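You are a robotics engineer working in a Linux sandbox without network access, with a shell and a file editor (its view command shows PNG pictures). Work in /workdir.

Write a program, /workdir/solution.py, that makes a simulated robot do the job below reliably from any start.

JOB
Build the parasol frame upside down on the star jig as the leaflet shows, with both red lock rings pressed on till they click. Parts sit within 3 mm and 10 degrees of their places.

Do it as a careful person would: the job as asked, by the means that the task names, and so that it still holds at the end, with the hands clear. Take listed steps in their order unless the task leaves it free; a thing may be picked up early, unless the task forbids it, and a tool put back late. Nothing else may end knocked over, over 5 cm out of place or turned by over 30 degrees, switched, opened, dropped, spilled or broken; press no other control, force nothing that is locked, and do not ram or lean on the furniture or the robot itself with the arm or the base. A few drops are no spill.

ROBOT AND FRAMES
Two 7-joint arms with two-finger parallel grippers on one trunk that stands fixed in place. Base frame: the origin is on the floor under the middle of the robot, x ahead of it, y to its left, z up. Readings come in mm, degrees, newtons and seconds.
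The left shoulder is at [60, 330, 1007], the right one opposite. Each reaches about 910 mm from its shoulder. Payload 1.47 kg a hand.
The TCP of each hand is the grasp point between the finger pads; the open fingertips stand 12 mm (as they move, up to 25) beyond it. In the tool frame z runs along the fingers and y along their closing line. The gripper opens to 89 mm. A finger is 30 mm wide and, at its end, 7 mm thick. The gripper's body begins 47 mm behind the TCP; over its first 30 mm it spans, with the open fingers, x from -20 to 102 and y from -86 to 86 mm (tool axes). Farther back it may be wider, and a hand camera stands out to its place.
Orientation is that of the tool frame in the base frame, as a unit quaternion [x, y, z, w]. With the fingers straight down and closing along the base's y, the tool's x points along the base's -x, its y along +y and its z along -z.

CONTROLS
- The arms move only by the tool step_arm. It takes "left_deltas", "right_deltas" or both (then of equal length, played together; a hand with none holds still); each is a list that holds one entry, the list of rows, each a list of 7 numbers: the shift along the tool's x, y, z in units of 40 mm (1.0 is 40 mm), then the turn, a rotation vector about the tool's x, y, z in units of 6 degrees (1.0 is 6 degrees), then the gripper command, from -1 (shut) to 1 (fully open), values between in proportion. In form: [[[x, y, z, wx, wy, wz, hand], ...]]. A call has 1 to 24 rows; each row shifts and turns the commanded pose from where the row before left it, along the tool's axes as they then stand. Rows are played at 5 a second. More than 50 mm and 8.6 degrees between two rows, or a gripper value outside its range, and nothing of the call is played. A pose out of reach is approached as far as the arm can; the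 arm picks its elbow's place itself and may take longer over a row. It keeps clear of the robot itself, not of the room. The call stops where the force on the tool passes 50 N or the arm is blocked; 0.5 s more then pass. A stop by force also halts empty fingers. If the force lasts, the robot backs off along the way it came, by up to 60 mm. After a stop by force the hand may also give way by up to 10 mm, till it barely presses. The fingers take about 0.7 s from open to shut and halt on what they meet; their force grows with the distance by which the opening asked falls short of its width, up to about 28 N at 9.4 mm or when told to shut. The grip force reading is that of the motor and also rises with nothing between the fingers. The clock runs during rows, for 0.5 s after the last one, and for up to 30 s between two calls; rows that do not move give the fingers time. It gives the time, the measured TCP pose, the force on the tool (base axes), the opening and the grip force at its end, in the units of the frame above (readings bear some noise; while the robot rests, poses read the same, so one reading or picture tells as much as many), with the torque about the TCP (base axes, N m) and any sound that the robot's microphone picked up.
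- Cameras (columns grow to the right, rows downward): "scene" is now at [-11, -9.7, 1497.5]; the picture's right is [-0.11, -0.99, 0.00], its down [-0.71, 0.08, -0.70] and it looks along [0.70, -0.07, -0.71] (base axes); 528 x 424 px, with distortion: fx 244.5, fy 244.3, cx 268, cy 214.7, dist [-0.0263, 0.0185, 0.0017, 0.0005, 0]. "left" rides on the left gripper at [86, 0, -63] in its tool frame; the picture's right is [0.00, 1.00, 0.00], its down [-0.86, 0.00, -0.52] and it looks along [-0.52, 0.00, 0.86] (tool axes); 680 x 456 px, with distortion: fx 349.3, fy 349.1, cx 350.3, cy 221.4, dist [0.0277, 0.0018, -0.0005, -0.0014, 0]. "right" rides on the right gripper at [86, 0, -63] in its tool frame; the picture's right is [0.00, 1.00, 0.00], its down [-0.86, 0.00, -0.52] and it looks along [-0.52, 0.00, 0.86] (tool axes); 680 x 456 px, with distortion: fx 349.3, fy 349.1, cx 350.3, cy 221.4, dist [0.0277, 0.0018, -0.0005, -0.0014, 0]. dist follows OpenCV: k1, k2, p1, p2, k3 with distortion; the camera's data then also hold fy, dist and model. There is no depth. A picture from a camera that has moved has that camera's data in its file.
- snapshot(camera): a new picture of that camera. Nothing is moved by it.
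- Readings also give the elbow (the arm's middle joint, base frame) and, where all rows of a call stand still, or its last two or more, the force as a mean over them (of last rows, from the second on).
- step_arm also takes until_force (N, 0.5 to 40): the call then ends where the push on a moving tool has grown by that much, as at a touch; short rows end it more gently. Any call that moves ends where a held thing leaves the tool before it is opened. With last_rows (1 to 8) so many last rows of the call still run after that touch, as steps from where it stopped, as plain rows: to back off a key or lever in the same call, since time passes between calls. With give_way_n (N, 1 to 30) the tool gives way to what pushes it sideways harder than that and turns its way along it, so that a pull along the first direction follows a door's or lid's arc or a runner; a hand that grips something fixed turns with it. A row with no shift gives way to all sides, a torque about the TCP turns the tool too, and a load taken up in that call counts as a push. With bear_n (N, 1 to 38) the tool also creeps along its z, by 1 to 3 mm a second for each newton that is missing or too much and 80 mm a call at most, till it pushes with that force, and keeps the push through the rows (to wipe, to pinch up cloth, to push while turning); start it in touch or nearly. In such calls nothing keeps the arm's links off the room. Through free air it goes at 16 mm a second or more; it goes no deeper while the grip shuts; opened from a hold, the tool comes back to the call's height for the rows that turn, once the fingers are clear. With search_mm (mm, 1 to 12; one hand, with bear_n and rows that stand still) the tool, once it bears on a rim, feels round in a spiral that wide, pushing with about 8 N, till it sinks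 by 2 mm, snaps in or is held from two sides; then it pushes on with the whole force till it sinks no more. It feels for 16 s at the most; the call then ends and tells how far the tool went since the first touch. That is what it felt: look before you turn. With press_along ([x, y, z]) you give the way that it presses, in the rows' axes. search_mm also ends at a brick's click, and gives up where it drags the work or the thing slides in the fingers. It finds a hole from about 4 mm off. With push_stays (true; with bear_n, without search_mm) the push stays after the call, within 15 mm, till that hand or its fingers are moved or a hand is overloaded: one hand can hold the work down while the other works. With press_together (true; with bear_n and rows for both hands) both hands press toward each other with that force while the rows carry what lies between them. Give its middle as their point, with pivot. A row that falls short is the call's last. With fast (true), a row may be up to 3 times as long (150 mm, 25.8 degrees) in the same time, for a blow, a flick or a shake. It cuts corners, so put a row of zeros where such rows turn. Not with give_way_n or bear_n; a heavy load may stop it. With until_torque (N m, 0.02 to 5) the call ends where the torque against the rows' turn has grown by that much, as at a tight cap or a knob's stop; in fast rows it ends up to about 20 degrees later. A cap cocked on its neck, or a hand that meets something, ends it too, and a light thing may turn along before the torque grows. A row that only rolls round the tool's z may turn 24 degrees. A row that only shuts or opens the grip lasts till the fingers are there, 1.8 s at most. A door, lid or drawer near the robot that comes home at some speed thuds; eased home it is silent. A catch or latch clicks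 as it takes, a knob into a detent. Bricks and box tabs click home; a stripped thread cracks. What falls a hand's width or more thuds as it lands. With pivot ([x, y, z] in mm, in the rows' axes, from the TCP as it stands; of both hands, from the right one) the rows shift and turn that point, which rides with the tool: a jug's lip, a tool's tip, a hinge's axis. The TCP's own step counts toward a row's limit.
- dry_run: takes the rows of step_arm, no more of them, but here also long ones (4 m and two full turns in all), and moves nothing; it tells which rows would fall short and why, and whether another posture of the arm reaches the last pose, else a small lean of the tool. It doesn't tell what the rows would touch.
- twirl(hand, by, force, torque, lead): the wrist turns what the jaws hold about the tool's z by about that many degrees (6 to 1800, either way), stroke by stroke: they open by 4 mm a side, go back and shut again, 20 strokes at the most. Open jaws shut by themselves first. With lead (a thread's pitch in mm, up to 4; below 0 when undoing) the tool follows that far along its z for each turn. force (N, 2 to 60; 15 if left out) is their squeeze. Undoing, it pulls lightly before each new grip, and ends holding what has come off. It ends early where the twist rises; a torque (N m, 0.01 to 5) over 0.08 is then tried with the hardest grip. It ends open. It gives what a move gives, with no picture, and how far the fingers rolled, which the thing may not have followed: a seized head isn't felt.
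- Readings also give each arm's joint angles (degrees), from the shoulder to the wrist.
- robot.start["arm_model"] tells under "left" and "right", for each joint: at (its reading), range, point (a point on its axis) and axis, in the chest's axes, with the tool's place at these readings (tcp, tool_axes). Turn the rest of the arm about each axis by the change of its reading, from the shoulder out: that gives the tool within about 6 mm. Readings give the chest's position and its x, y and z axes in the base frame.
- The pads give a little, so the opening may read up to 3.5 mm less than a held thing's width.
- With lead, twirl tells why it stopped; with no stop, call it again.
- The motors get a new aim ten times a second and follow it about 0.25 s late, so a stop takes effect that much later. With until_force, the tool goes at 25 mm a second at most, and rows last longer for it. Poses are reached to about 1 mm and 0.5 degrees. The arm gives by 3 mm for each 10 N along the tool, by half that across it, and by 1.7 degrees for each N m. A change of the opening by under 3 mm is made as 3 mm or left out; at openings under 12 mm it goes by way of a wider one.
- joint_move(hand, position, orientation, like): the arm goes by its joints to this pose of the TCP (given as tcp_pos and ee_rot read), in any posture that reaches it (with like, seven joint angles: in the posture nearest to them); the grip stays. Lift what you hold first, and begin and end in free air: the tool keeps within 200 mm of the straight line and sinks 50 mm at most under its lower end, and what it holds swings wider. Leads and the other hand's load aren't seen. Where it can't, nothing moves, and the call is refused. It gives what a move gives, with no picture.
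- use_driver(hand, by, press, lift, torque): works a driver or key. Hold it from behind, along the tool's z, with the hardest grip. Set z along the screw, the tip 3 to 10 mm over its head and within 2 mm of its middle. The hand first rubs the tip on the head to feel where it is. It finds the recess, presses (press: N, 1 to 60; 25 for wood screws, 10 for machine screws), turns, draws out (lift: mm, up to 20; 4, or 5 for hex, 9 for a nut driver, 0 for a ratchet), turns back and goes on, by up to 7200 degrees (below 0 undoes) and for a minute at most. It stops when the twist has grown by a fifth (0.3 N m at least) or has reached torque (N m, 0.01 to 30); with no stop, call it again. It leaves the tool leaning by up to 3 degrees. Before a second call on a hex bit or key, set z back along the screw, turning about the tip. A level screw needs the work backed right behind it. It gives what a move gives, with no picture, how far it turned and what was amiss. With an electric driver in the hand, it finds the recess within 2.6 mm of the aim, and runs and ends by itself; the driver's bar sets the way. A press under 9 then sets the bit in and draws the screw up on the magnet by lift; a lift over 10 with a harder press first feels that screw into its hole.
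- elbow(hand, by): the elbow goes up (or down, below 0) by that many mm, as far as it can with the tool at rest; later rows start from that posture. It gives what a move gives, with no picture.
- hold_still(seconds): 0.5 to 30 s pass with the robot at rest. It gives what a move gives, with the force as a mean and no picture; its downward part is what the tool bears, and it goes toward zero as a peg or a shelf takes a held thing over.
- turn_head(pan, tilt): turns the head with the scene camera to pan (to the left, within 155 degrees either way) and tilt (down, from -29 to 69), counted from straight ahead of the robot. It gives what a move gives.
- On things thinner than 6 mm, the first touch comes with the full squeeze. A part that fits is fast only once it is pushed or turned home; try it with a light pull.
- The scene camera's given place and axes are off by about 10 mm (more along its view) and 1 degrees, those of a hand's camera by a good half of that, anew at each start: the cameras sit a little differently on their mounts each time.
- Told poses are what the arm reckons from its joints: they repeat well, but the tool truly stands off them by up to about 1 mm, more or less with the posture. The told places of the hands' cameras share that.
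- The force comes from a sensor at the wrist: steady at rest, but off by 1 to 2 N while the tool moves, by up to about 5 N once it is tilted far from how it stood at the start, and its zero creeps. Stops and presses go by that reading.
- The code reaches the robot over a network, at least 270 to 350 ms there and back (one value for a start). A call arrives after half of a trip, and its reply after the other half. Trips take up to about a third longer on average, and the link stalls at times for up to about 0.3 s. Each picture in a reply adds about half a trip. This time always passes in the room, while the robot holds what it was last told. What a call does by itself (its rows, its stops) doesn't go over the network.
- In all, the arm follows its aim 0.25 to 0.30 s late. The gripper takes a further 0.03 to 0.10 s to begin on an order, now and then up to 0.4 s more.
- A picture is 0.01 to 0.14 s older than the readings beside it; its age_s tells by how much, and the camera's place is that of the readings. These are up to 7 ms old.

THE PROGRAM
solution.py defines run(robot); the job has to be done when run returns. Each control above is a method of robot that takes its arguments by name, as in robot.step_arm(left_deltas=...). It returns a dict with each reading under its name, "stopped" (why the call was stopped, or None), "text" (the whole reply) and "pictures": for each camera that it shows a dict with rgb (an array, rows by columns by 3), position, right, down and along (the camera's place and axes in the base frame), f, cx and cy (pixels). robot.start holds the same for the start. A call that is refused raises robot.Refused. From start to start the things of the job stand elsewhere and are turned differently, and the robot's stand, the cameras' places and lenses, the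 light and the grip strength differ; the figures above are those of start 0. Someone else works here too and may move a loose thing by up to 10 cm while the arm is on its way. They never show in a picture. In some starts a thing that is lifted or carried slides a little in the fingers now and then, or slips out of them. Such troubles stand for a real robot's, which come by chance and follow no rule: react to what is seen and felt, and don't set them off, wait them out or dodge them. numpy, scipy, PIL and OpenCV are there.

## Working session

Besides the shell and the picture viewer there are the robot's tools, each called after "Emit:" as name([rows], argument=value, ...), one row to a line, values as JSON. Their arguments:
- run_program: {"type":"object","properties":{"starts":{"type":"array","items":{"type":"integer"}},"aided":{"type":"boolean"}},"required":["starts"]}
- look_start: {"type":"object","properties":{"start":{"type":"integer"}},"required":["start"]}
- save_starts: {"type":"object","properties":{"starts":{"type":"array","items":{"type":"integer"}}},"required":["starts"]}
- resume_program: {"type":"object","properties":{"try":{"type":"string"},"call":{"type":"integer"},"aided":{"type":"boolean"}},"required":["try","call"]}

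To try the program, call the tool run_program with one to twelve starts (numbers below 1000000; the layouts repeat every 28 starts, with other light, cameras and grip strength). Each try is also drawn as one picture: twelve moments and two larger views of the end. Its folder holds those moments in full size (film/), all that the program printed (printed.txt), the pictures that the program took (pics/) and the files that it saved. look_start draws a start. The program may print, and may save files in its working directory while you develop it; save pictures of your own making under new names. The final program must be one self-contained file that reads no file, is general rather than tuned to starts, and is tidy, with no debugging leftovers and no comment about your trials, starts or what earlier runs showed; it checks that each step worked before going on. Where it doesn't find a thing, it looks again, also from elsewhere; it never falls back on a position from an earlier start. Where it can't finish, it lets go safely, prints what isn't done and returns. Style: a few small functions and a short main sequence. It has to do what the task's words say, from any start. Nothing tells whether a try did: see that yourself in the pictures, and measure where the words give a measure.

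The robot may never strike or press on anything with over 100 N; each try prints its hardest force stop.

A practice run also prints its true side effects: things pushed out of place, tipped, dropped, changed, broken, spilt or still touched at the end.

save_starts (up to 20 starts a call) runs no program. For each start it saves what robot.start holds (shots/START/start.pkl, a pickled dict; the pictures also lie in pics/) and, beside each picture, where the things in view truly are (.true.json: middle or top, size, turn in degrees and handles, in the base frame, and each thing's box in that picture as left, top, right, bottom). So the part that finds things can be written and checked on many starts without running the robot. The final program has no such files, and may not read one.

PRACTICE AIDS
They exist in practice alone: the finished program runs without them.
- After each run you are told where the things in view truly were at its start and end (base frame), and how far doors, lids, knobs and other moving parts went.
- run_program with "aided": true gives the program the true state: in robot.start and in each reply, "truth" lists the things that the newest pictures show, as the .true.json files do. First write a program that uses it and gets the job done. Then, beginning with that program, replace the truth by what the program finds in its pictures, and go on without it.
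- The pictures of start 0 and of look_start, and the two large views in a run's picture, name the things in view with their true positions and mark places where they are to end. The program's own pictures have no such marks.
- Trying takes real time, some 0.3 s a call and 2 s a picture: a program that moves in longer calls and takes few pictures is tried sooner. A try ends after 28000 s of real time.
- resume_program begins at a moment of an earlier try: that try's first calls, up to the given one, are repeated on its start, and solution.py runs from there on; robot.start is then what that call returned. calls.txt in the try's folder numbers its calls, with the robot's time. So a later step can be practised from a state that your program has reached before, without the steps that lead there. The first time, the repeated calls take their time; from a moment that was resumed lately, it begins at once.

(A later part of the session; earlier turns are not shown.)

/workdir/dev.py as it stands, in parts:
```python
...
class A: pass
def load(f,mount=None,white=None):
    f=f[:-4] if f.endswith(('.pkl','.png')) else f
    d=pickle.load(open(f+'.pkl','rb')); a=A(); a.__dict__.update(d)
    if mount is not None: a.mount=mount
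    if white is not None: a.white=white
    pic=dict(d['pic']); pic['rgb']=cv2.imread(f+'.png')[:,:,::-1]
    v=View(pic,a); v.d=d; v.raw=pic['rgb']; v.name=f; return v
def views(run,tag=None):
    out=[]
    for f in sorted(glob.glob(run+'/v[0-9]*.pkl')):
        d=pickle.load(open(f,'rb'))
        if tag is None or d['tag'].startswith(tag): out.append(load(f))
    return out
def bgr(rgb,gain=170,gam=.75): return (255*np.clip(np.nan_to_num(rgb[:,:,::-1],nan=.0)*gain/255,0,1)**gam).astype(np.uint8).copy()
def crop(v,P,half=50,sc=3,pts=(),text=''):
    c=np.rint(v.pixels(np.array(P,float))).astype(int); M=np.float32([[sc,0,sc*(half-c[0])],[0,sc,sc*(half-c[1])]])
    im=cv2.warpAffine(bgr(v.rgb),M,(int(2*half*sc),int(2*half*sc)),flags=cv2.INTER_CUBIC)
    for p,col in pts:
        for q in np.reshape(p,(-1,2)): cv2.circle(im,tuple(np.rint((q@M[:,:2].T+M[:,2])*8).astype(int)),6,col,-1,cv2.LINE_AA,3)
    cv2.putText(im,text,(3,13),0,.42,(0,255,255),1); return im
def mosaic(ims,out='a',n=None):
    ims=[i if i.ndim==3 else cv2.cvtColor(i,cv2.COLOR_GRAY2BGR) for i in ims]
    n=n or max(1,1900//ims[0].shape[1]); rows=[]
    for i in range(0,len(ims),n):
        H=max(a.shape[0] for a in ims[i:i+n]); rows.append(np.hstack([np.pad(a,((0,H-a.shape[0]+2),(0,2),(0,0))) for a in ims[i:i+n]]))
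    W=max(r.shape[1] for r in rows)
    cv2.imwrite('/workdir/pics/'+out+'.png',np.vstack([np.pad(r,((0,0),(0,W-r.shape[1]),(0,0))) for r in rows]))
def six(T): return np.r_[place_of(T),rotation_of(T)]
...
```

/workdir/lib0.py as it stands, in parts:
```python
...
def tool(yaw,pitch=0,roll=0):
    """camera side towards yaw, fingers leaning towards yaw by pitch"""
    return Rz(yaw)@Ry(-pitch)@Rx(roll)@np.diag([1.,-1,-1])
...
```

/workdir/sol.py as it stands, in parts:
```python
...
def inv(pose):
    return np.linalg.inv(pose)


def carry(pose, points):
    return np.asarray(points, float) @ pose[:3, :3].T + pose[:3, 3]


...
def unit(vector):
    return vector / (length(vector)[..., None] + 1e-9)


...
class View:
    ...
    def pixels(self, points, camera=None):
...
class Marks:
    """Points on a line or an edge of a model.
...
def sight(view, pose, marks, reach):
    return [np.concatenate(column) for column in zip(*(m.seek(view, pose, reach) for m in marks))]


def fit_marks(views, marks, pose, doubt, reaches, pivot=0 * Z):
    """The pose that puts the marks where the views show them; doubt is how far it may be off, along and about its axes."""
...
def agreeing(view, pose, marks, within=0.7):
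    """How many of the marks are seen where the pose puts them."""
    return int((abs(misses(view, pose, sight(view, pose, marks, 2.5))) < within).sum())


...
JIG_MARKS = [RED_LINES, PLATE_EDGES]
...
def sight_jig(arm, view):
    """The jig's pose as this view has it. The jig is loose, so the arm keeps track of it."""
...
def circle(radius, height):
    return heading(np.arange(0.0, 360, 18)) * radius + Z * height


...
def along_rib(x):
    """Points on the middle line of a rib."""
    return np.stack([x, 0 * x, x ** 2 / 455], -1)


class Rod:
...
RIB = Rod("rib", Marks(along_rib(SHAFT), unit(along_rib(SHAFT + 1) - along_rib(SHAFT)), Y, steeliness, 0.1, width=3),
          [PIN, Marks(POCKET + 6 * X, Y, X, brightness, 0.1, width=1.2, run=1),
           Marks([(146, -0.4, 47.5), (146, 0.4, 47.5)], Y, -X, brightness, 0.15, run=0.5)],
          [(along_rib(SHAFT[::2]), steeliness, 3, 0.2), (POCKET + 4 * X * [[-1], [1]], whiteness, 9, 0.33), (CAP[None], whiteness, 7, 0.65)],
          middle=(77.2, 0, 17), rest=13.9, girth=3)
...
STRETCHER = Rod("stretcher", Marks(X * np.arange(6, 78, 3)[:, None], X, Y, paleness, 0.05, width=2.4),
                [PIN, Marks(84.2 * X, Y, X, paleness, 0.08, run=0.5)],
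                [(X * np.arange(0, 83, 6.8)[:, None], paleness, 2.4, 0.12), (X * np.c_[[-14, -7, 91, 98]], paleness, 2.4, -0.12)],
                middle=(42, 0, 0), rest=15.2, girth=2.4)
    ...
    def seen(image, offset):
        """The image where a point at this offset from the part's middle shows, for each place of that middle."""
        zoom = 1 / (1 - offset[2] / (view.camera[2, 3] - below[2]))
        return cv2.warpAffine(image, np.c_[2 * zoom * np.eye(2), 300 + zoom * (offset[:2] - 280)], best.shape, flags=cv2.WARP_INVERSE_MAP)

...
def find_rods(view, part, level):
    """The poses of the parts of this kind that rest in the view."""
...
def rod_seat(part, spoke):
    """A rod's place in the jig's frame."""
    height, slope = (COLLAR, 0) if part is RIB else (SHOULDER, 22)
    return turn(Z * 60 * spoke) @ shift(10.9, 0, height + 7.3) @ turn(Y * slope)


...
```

View /workdir/pics/a.png

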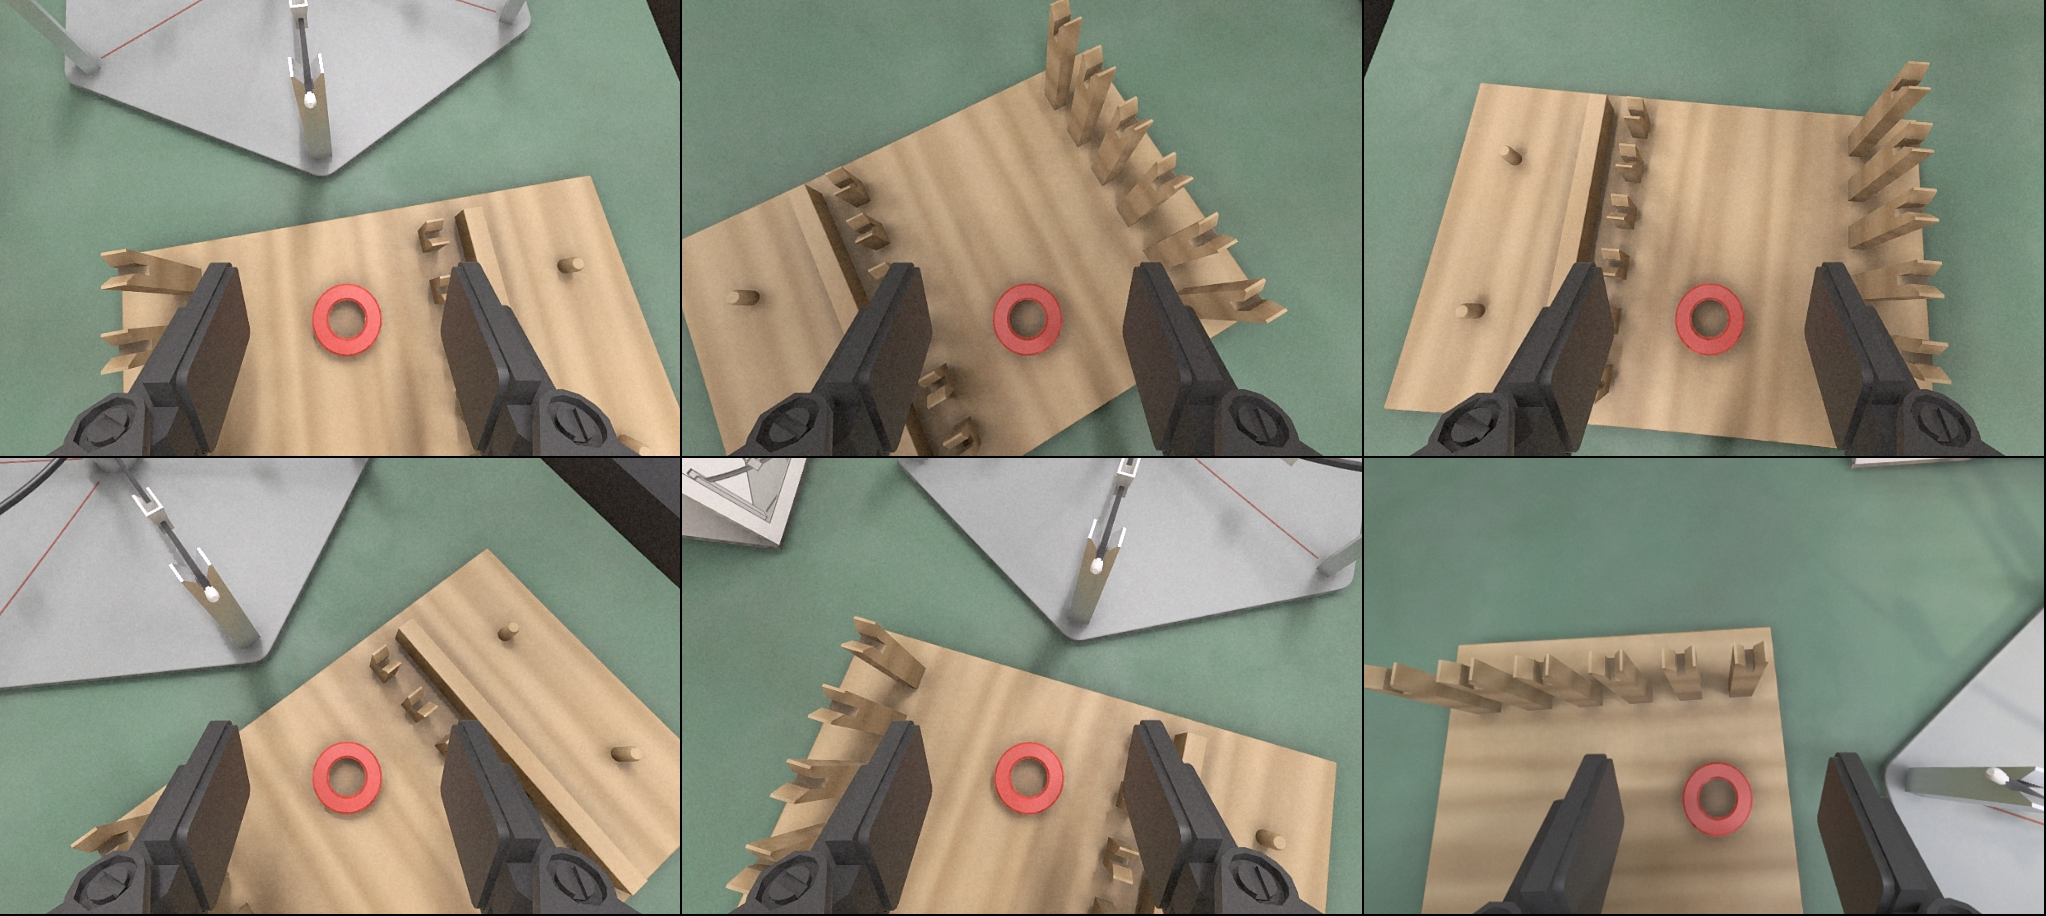

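```bash
cd /workdir && cat > t_stat.py <<'E'
import sys,re,glob,numpy as np
np.set_printoptions(precision=2,suppress=True,linewidth=170)
def nums(l): return [float(x) for x in re.findall(r'-?\d+\.?\d*(?:e-?\d+)?',l)]
for d in sys.argv[1:]:
    rows=[];cur={}
    for l in open(d+'/log.txt'):
        if 'look' in l and 'inhand' in l: cur={'tag':l.split('inhand')[1].strip()}
        elif l.startswith('in hand'): cur['ih']=nums(l)
        elif l.startswith('  down'): cur['down']=nums(l)
        elif l.startswith('  pull'): cur['pull']=nums(l)
        elif l.startswith('on_spoke') and 'pull' in cur and 'on' not in cur: cur['on']=nums(l); rows.append(cur)
    for kind in ('rib','stretcher'):
        r=[c for c in rows if c['tag'].startswith(kind)]
        if not r: continue
        print(d[5:],kind[:3],'ihx',' '.join(f"{c['ih'][0]:5.1f}" for c in r),'| ihy',' '.join(f"{c['ih'][1]:4.1f}" for c in r),'| onx',' '.join(f"{c['on'][0]:4.1f}" for c in r),'| pull',' '.join(f"{c['pull'][0]:4.1f}" for c in r))
E
python3 t_stat.py runs/025_start* runs/026_start*; grep -h "left the tool" runs/02[56]_start*/log.txt | cut -c1-150; grep -B12 "TROUBLE runner" runs/025_start10/log.txt | cut -c1-170
```

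```text
025_start0 rib ihx  -0.1  -0.1   0.6  -0.4   0.1   0.0 | ihy -0.2 -0.5 -0.2 -0.2 -0.7 -0.1 | onx -1.1  0.5  0.6  0.7 -0.6 -0.6 | pull  2.7  4.3  7.0  3.5  4.9  5.2
025_start0 str ihx  -1.8  -1.4  -0.4  -3.0  -0.7   5.0 | ihy  0.3  0.3  0.3  0.5  0.0 -0.5 | onx  0.2 -0.2  0.8  1.0  0.9  0.7 | pull  8.4  3.2  4.4  6.8  4.4  5.2
025_start10 rib ihx  -0.8   0.0  -2.5   0.0   0.5  -0.3 | ihy -0.1 -0.0  0.9 -0.0  0.9  0.0 | onx -1.6 -0.8 -0.6 -0.1 -0.6 -1.7 | pull  3.1  2.8  3.7  3.7  4.0  7.5
025_start10 str ihx  -0.9  -0.8   4.9   6.0   5.8   5.0 | ihy  0.2  0.3  0.5  1.4  1.1 -0.1 | onx  0.4  0.6  0.9  0.9  0.9  0.6 | pull 10.4  5.5  4.3  7.9  4.1  8.1
026_start1 rib ihx  -0.7  -1.4  -2.2  -2.2  -1.5  -0.5 | ihy -0.7 -1.1 -0.8 -0.1  0.2  0.3 | onx -0.6 -0.5 -1.1 -1.0 -1.0 -1.6 | pull  3.6  3.3  3.6  3.1  3.9  4.2
026_start11 rib ihx  -0.6  -0.7  -1.6  -1.3  -1.0  -0.4 | ihy -0.5 -0.8 -0.1 -0.1  0.4 -0.2 | onx -0.9 -0.9 -1.1 -0.7  0.1 -1.3 | pull  5.8  3.0  4.9  3.5  4.2  7.0
026_start11 str ihx   6.0  -1.2  -3.2   0.1  -3.2   5.3 | ihy -0.0 -0.6 -1.0 -0.4 -0.2 -0.2 | onx  0.3 -0.5  0.7  1.3  0.9  0.7 | pull  7.2  3.4  3.7  5.9  6.3  4.5
026_start12 rib ihx  -0.5   0.5 | ihy  0.8  1.1 | onx -1.2 -1.1 | pull  6.5  4.5
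026_start13 rib ihx  -0.3  -0.3  -0.9  -1.2  -1.0  -0.7 | ihy -0.3 -0.4 -0.4 -0.1  0.3  0.4 | onx -1.0 -1.1 -0.6 -0.3 -0.8 -0.6 | pull  5.4  4.0  3.5  3.1  6.1  8.1
026_start13 str ihx  -3.2  -2.8  -3.0  -3.0  -0.7  -3.4 | ihy -0.0  0.1 -0.1 -0.3  0.2 -0.0 | onx  0.5  0.5  0.2  1.1  1.3  0.9 | pull  5.0  5.4  5.8  5.8  5.9  4.5
026_start14 rib ihx  -0.8  -0.4   0.1  -1.1   0.3  -0.1 | ihy  0.8  0.9  1.6  1.1  0.7  0.5 | onx -1.2  0.5  0.7  0.7 -0.4 -0.5 | pull  3.2  3.5  5.7  4.2  4.7  6.9
026_start14 str ihx   4.0  -1.0  -3.1  -2.5  -2.8   3.3 | ihy -0.2  0.2  0.3  0.8  0.4  0.1 | onx  0.6  0.6  0.9  0.8  0.9  0.7 | pull  9.5  5.2  4.0  7.5  3.8  5.8
026_start15 rib ihx  -0.2   0.3   0.4 | ihy  0.1 -0.2  0.1 | onx  0.6 -1.6  2.7 | pull  3.6  3.2  3.3
026_start4 rib ihx  -0.2  -0.5   0.4   1.0  -0.4   0.2 | ihy  0.9  0.8  0.6 -0.2  0.8  1.0 | onx  0.5 -1.4  1.7 -0.1  2.0 -2.3 | pull  3.7  3.7  2.1  3.5  3.1  3.7
026_start5 rib ihx  -0.7  -1.9  -1.9  -1.4  -1.0  -0.9 | ihy -0.6 -0.4 -0.1  0.2  0.6  0.2 | onx -0.0 -1.2 -0.7 -0.3 -0.9 -0.6 | pull  3.0  3.4  3.7  3.8  3.9  8.0
026_start5 str ihx  -1.0  -1.3  -1.7  -3.5  -1.0   6.5 | ihy -0.3 -1.6 -0.1 -0.1  0.2 -0.1 | onx  0.8 -0.2 -0.3  0.4  0.9  0.9 | pull  5.8  4.8  3.1  5.4  4.4  6.3
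026_start7 rib ihx  -0.3   0.1   0.1   1.1  -0.1  -0.3 | ihy  0.6  1.0  0.8  0.1  0.0 -0.2 | onx -1.0  0.3 -1.3  0.4 -1.5  0.9 | pull  1.8  4.4  4.6  1.3  2.9  1.7
026_start8 rib ihx  -0.8  -0.3  -0.3 | ihy  0.2  1.0  0.3 | onx -1.2 -1.2  2.3 | pull  7.5  3.5  3.0
026_start9 rib ihx  -0.2   0.0  -0.0   0.0   0.0  -0.0   0.0 | ihy -0.6  0.0  0.0 -0.0  0.0  0.0 -0.0 | onx -0.8 -1.7 -0.9 -1.1 -1.8 -3.5  1.8 | pull  2.1  0.8  3.4  2.2  2.8  2.6  2.8
#215 step_arm left n=24  t=447.8 [572.5, 60.3, 924.3] F [-0.4, 0.1, -0.4] w 0.0 gf 18.0 j [-105, -13, 133, 124, 12, 21, 33] stopped in row 19 (left ha
#246 look v055 right find runner
#247 step_arm right n=10  t=526.1 [490.6, -350.1, 925.2] F [0.2, 0.1, -0.1] w 88.8 gf 0.0 j [-31, -14, 28, 141, 11, 40, 30]  
#248 step_arm right n=5  t=527.9 [490.8, -350.0, 876.7] F [0.1, -0.1, 0.1] w 88.8 gf 0.0 j [-32, -8, 29, 144, 8, 30, 32]  
#249 look v056 right find runner
#250 step_arm right n=14  t=532.1 [457.0, -335.5, 925.5] F [-0.1, -0.1, 0.1] w 88.8 gf 0.1 j [-11, -28, 14, 163, 20, 14, -14]  
#251 step_arm right n=5  t=534.0 [457.1, -335.4, 849.7] F [-0.1, -0.1, 0.4] w 88.8 gf 0.0 j [4, -10, 2, 166, 26, -7, -20]  
#252 look v057 right find runner
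examine [ 494.43 -333.73  741.13    0.42    0.24   31.48] 0.4765968831061795 0.10582449
#253 step_arm right n=22  t=543.2 [495.0, -327.6, 925.3] F [0.4, -0.4, 0.1] w 47.2 gf 0.1 j [-82, -52, 90, 126, 8, 59, 90]  
#254 step_arm right n=6  t=545.3 [495.1, -327.8, 829.1] F [0.5, -0.2, 0.5] w 47.2 gf 0.0 j [-89, -56, 104, 129, 14, 49, 94]  
#255 look v058 right pre runner
pre [-0.33 -0.44  0.    0.    0.    0.06] 3.9706447
TROUBLE runner it has moved
```

```bash
cd /workdir && python3 - <<'E'
from dev import *
ims=[]
for run,tag in (('025_start10','stretcher'),('026_start5','stretcher'),('026_start14','rib')):
  for v in views(f'runs/{run}','inhand '+tag)[:6]:
    held=v.d['extra']['held']; T=v.tool@held; part=RIB if tag=='rib' else STRETCHER
    pts=[(v.pixels(carry(T,m.points)),(0,0,255)) for m in part.ends]
    im=crop(v,carry(T,part.middle),half=150 if tag=='stretcher' else 230,sc=2 if tag=='stretcher' else 1.3,pts=pts,text=v.name[-5:])
    ims.append(im[:,150:450])
mosaic(ims,'a',6)
v=load('runs/025_start10/v058'); cv2.imwrite('pics/b.png',bgr(v.rgb))
E
```

```text
(no output)
```

View /workdir/pics/a.png

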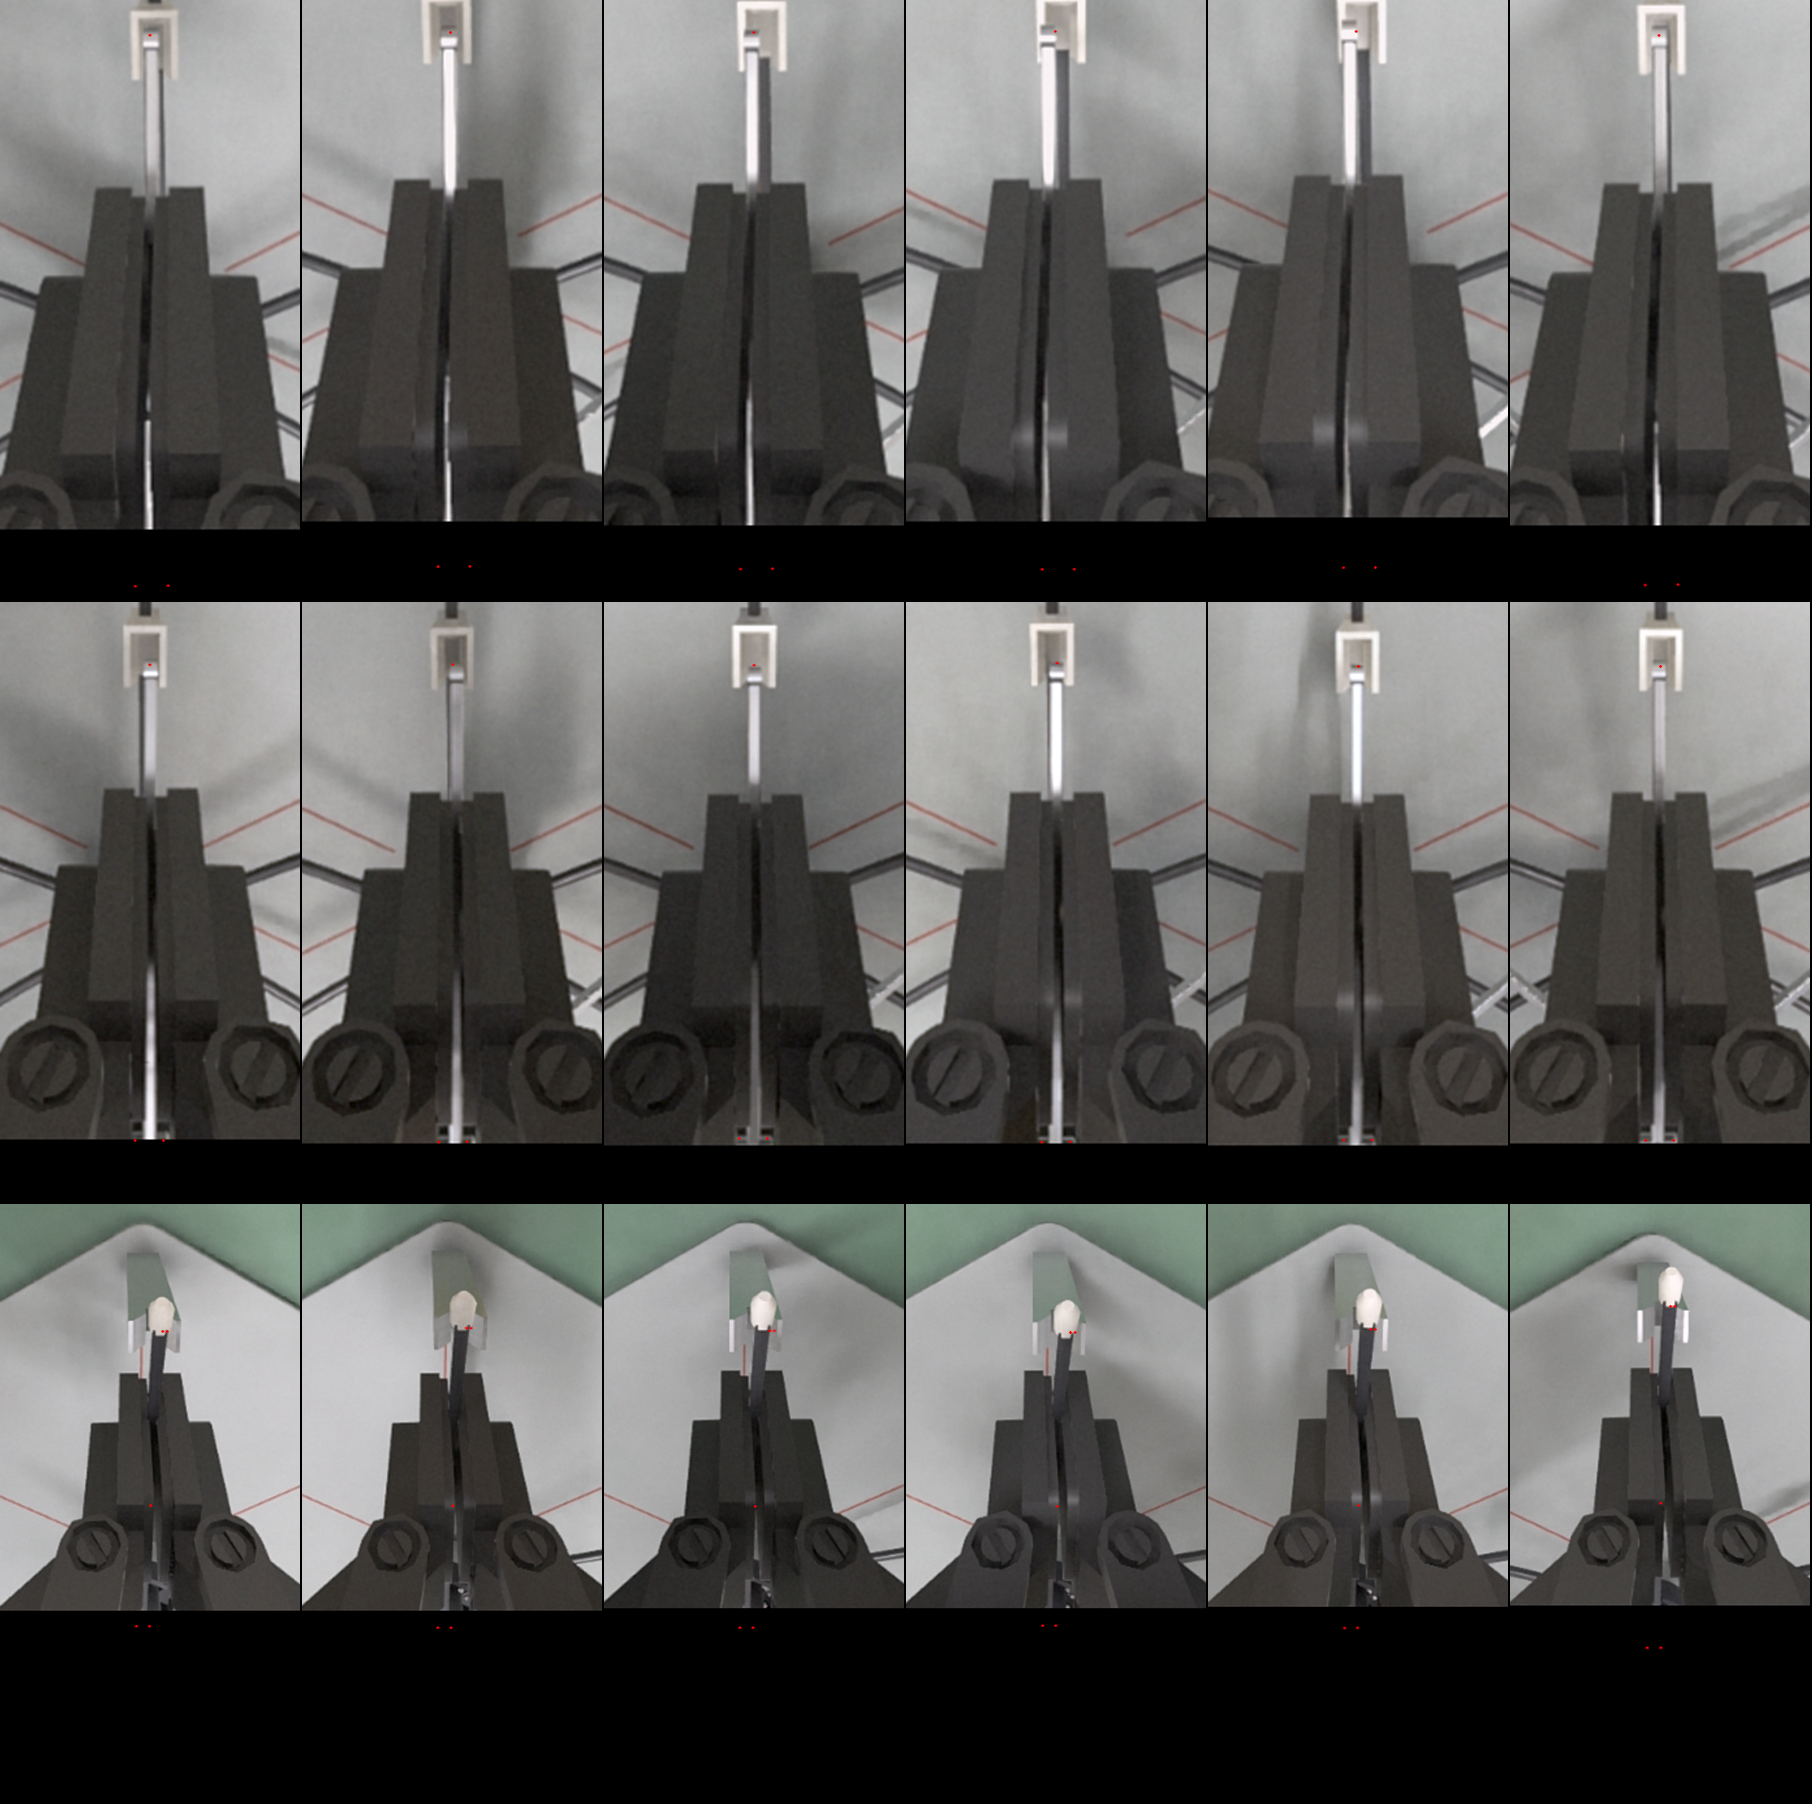

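View /workdir/pics/b.png

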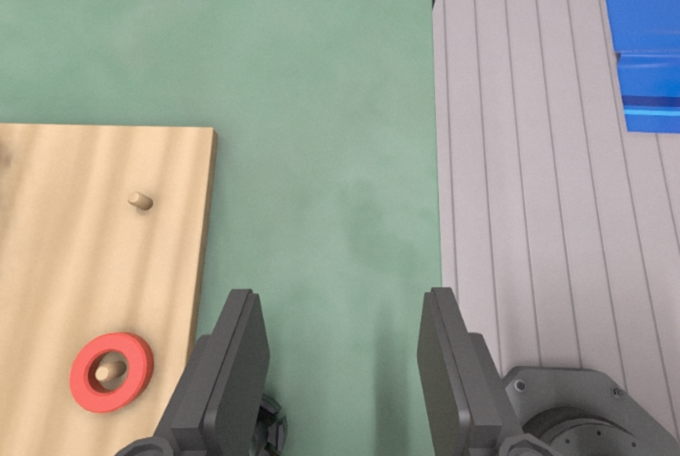

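```bash
cd /workdir && python3 - <<'E'
from dev import *
def box(x0,x1,y,z0,z1): return [(x,s*y,z) for x in (x0,x1) for s in(-1,1) for z in (z0,z1)]
ims=[]
for run,part,tags in (('026_start13',RIB,('find rib','pre ring')),('026_start13',STRETCHER,('find stretcher','find ring'))):
    v=views('runs/'+run,tags[0])[0]; jig=v.d['jig']
    rods=find_rods(v,part,jig[2,3]+part.rest); print(len(rods))
    pts=box(8,18,5,-10.5,6)+box(-14,-5,13,-10.5,10)+box(133,143,6,-10.5,50) if part is RIB else box(8,18,5,-11.8,3)+box(64,74,5,-11.8,3)
    vs=[w for w in views('runs/'+run,tags[1]) if w.d['side']==v.d['side']]
    for w in (vs[0],vs[2] if len(vs)>2 else vs[-1]):
        im=cv2.resize(bgr(w.rgb),None,fx=1.4,fy=1.4,interpolation=cv2.INTER_CUBIC)
        for r in rods:
            for q in w.pixels(carry(r,pts)): cv2.circle(im,tuple(np.rint((q+.5)*1.4-.5).astype(int)),1,(255,0,0),-1)
        ims.append(im)
mosaic(ims,'a',2)
E
```

```text
6
6
```

View /workdir/pics/a.png

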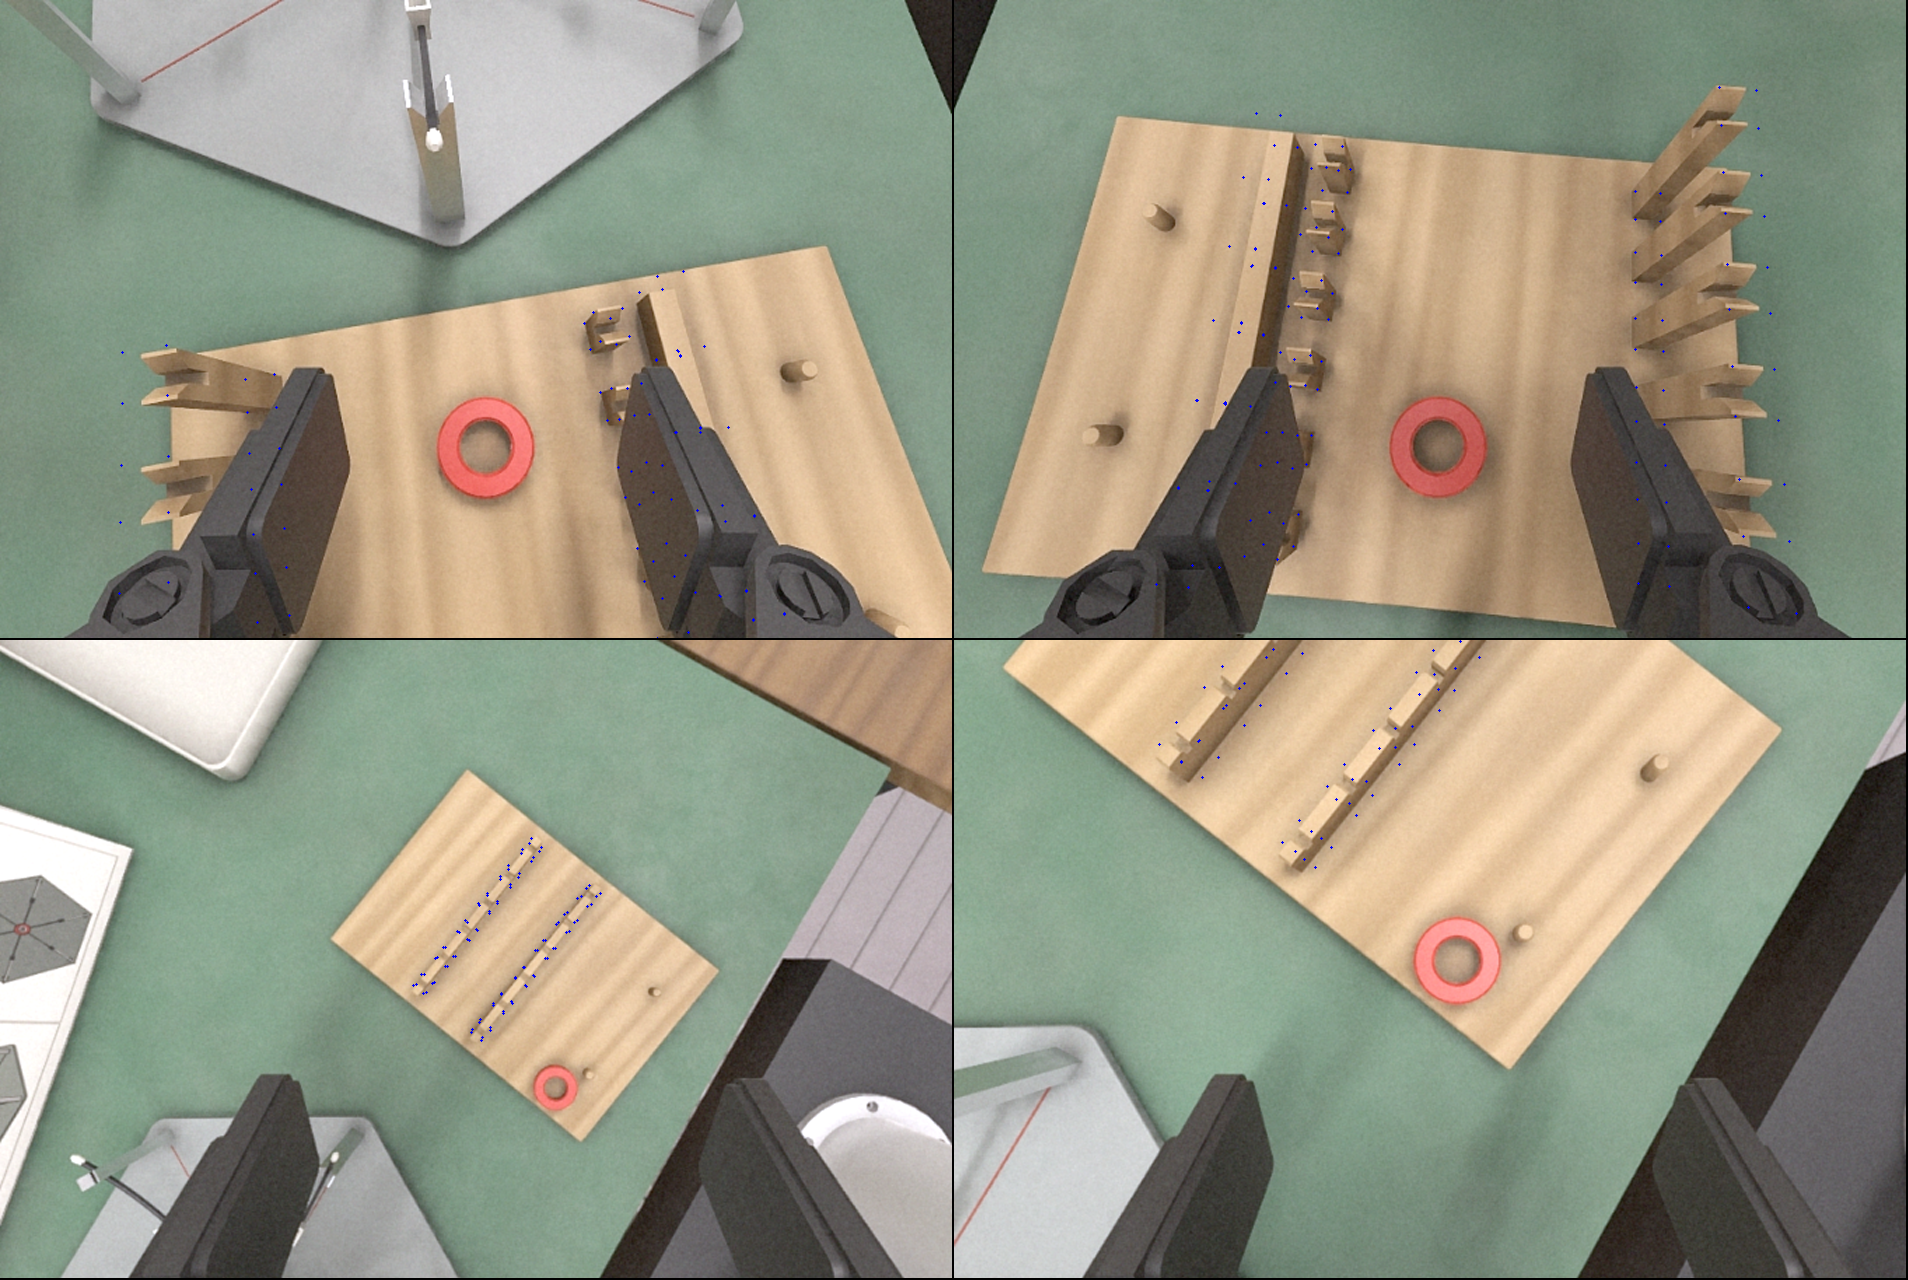

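```bash
cd /workdir && cat > t_spoke2.py <<'E'
from dev import *
import copy
SH=np.r_[14:68:4.0, 90:135:4.0]
DARK=Marks(along_rib(SH), unit(along_rib(SH + 1) - along_rib(SH)), Y, darkness, 0.15, width=3)
for d in sys.argv[1:]:
    out=[];seen=set()
    for v in views(d,'after rib'):
        k=int(v.d['tag'].split()[-1])
        if k in seen: continue
        seen.add(k)
        a=A(); a.jig=v.d['jig']; jig=sight_jig(a,v)
        for kk in (k,k+1):
            if kk==6: continue
            S=jig@rod_seat(RIB,kk)
            p=fit_marks([v],[DARK]+RIB.ends,S,[4,4,0,0,0,3],(7,4,2))
            e=six(inv(S)@p)
            out.append(f"{e[0]:4.1f},{e[1]:4.1f} {agreeing(v,p,[DARK])}/{agreeing(v,p,RIB.ends,1.2)}" if kk==k else f"({agreeing(v,p,[DARK])})")
    print(d[5:],' '.join(out))
E
python3 t_spoke2.py runs/025_start* runs/026_start*
```

```text
025_start0 -1.2,-0.4 25/5 (2)  0.5,-0.4 24/3 (13)  0.6,-0.2 26/5 (14)  0.7,-0.2 25/3 (11) -0.6, 0.1 25/5 (10) -0.5, 0.1 26/4
025_start10 -1.6,-1.0 24/5 (0) -0.9,-1.0 23/3 (5) -0.6,-0.5 26/5 (0) -0.1, 0.5 22/5 (0) -0.6,-0.8 25/5 (1) -1.7,-1.0 26/5
026_start1 -0.6,-0.1 24/5 (1) -0.6,-1.6 16/2 (0) -1.1,-0.4 26/5 (0) -1.0, 0.1 23/5 (0) -1.0,-0.1 24/5 (0) -1.6,-0.1 26/3
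026_start11 -0.9,-0.1 26/4 (0) -0.9, 0.2 25/5 (0) -1.1,-0.4 25/5 (5) -0.7, 0.3 26/3 (0)  0.1,-0.0 25/5 (1) -1.3,-0.3 26/5
026_start12 -1.1,-0.8 25/5 (0) -1.1,-1.9 18/2 (2)  0.1, 0.0 0/2 (6)
026_start13 -1.1,-0.4 25/5 (1) -1.1,-1.1 24/3 (11) -0.5,-0.2 26/5 (13) -0.3,-0.4 25/5 (9) -0.8,-0.2 24/5 (8) -0.6,-0.7 26/3
026_start14 -1.2,-0.8 24/5 (0)  0.5,-0.8 23/4 (0)  0.7,-1.3 26/5 (0)  0.7,-0.5 24/3 (0) -0.4,-1.0 24/5 (0) -0.5,-0.8 26/5
026_start15  0.6,-0.0 24/5 (0) -1.7, 0.4 14/3 (0)
026_start3 -0.1,-0.1 17/1 (2)
026_start4  0.5, 0.1 24/4 (1) -1.4,-2.7 13/1 (0)
026_start5 -0.0, 0.5 22/5 (1) -1.2, 0.8 18/3 (0) -0.7, 0.0 26/5 (0) -0.3, 0.1 23/5 (0) -0.9,-0.1 25/5 (0) -0.6,-0.3 26/5
026_start7 -1.0,-0.5 23/5 (0)  0.2,-2.2 11/2 (0)
026_start8 -1.2,-0.2 24/5 (0) -1.2,-0.3 12/3 (0)
026_start9 -0.8, 0.3 24/5 (0) -1.7, 1.0 14/3 (0)
```

```bash
cd /workdir && python3 - <<'E'
from dev import *
SH=np.r_[14:68:4.0, 90:135:4.0]
DARK=Marks(along_rib(SH), unit(along_rib(SH + 1) - along_rib(SH)), Y, darkness, 0.15, width=3)
ims=[]
for s in (4,7,8,15):
    v=views(f'runs/026_start{s}','after rib 1')[0]
    a=A(); a.jig=v.d['jig']; jig=sight_jig(a,v); S=jig@rod_seat(RIB,1)
    print(six(inv(v.d['jig'])@jig))
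    pts,pix,n=sight(v,S,[DARK],4)
    jp=sight(v,jig,JIG_MARKS,2)[1]
    ims.append(crop(v,carry(S,RIB.middle),half=130,sc=3.5,pts=[(v.pixels(carry(S,DARK.points)),(255,0,0)),(pix,(0,255,255)),(jp,(0,255,0))],text=str(s))[130:760])
mosaic(ims,'a',2)
E
```

```text
[ 0.03 -0.21 -0.32  0.12  0.18 -0.05]
[-0.06 -0.31  0.09  0.07  0.2  -0.08]
[ 0.34 -0.06  0.14  0.08  0.17 -0.  ]
[ 0.01 -0.11 -0.36  0.16  0.03  0.03]
```

View /workdir/pics/a.png

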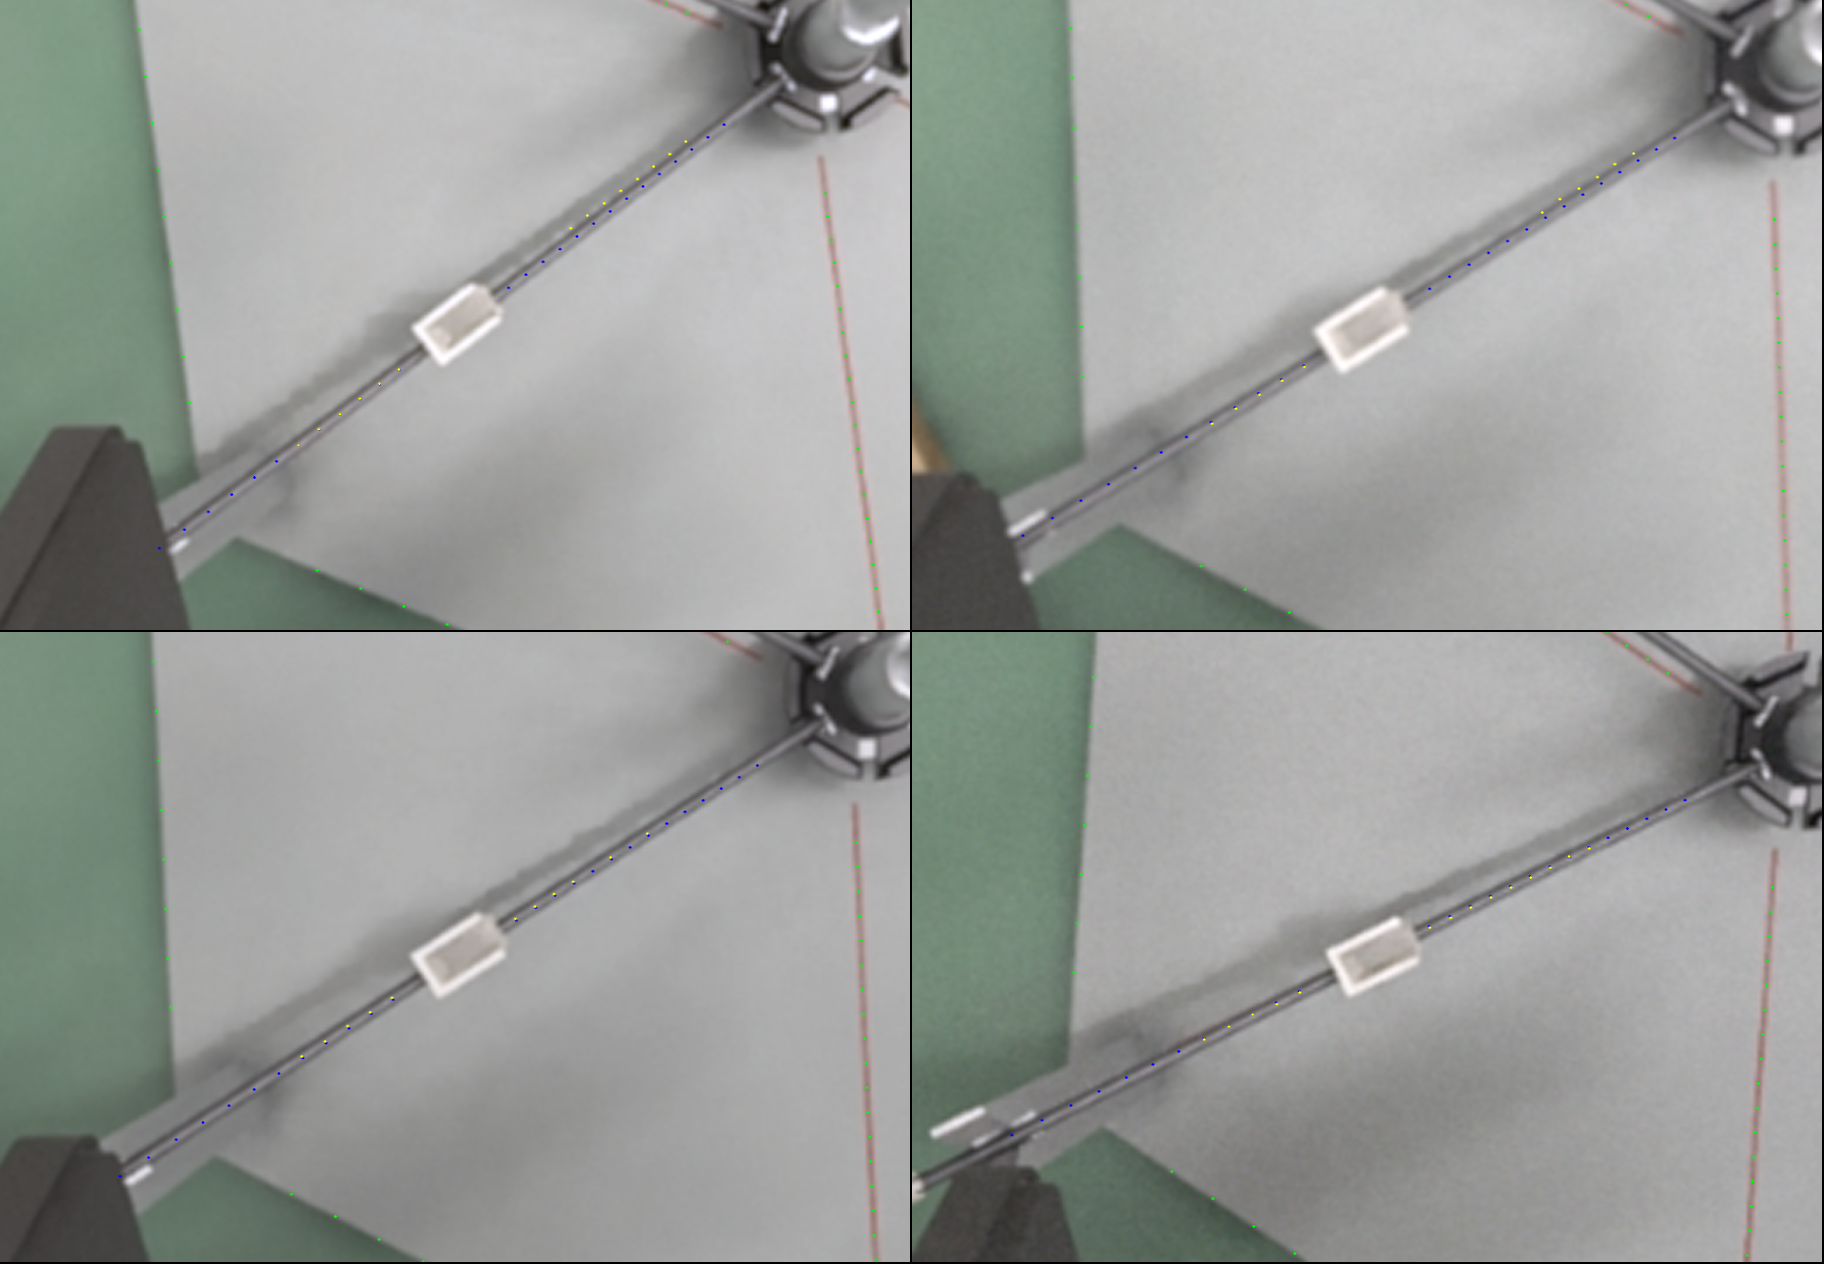

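```bash
cd /workdir && python3 - <<'E'
from dev import *
ims=[]
for run in ('025_start0','025_start10','026_start5','026_start11','026_start13','026_start14'):
    v=views(f'runs/{run}','after ring')[-1]
    ims.append(crop(v,carry(v.d['jig'],Z*55),half=150,sc=2.1,text=run)[60:600])
mosaic(ims,'a',3)
E
```

```text
(no output)
```

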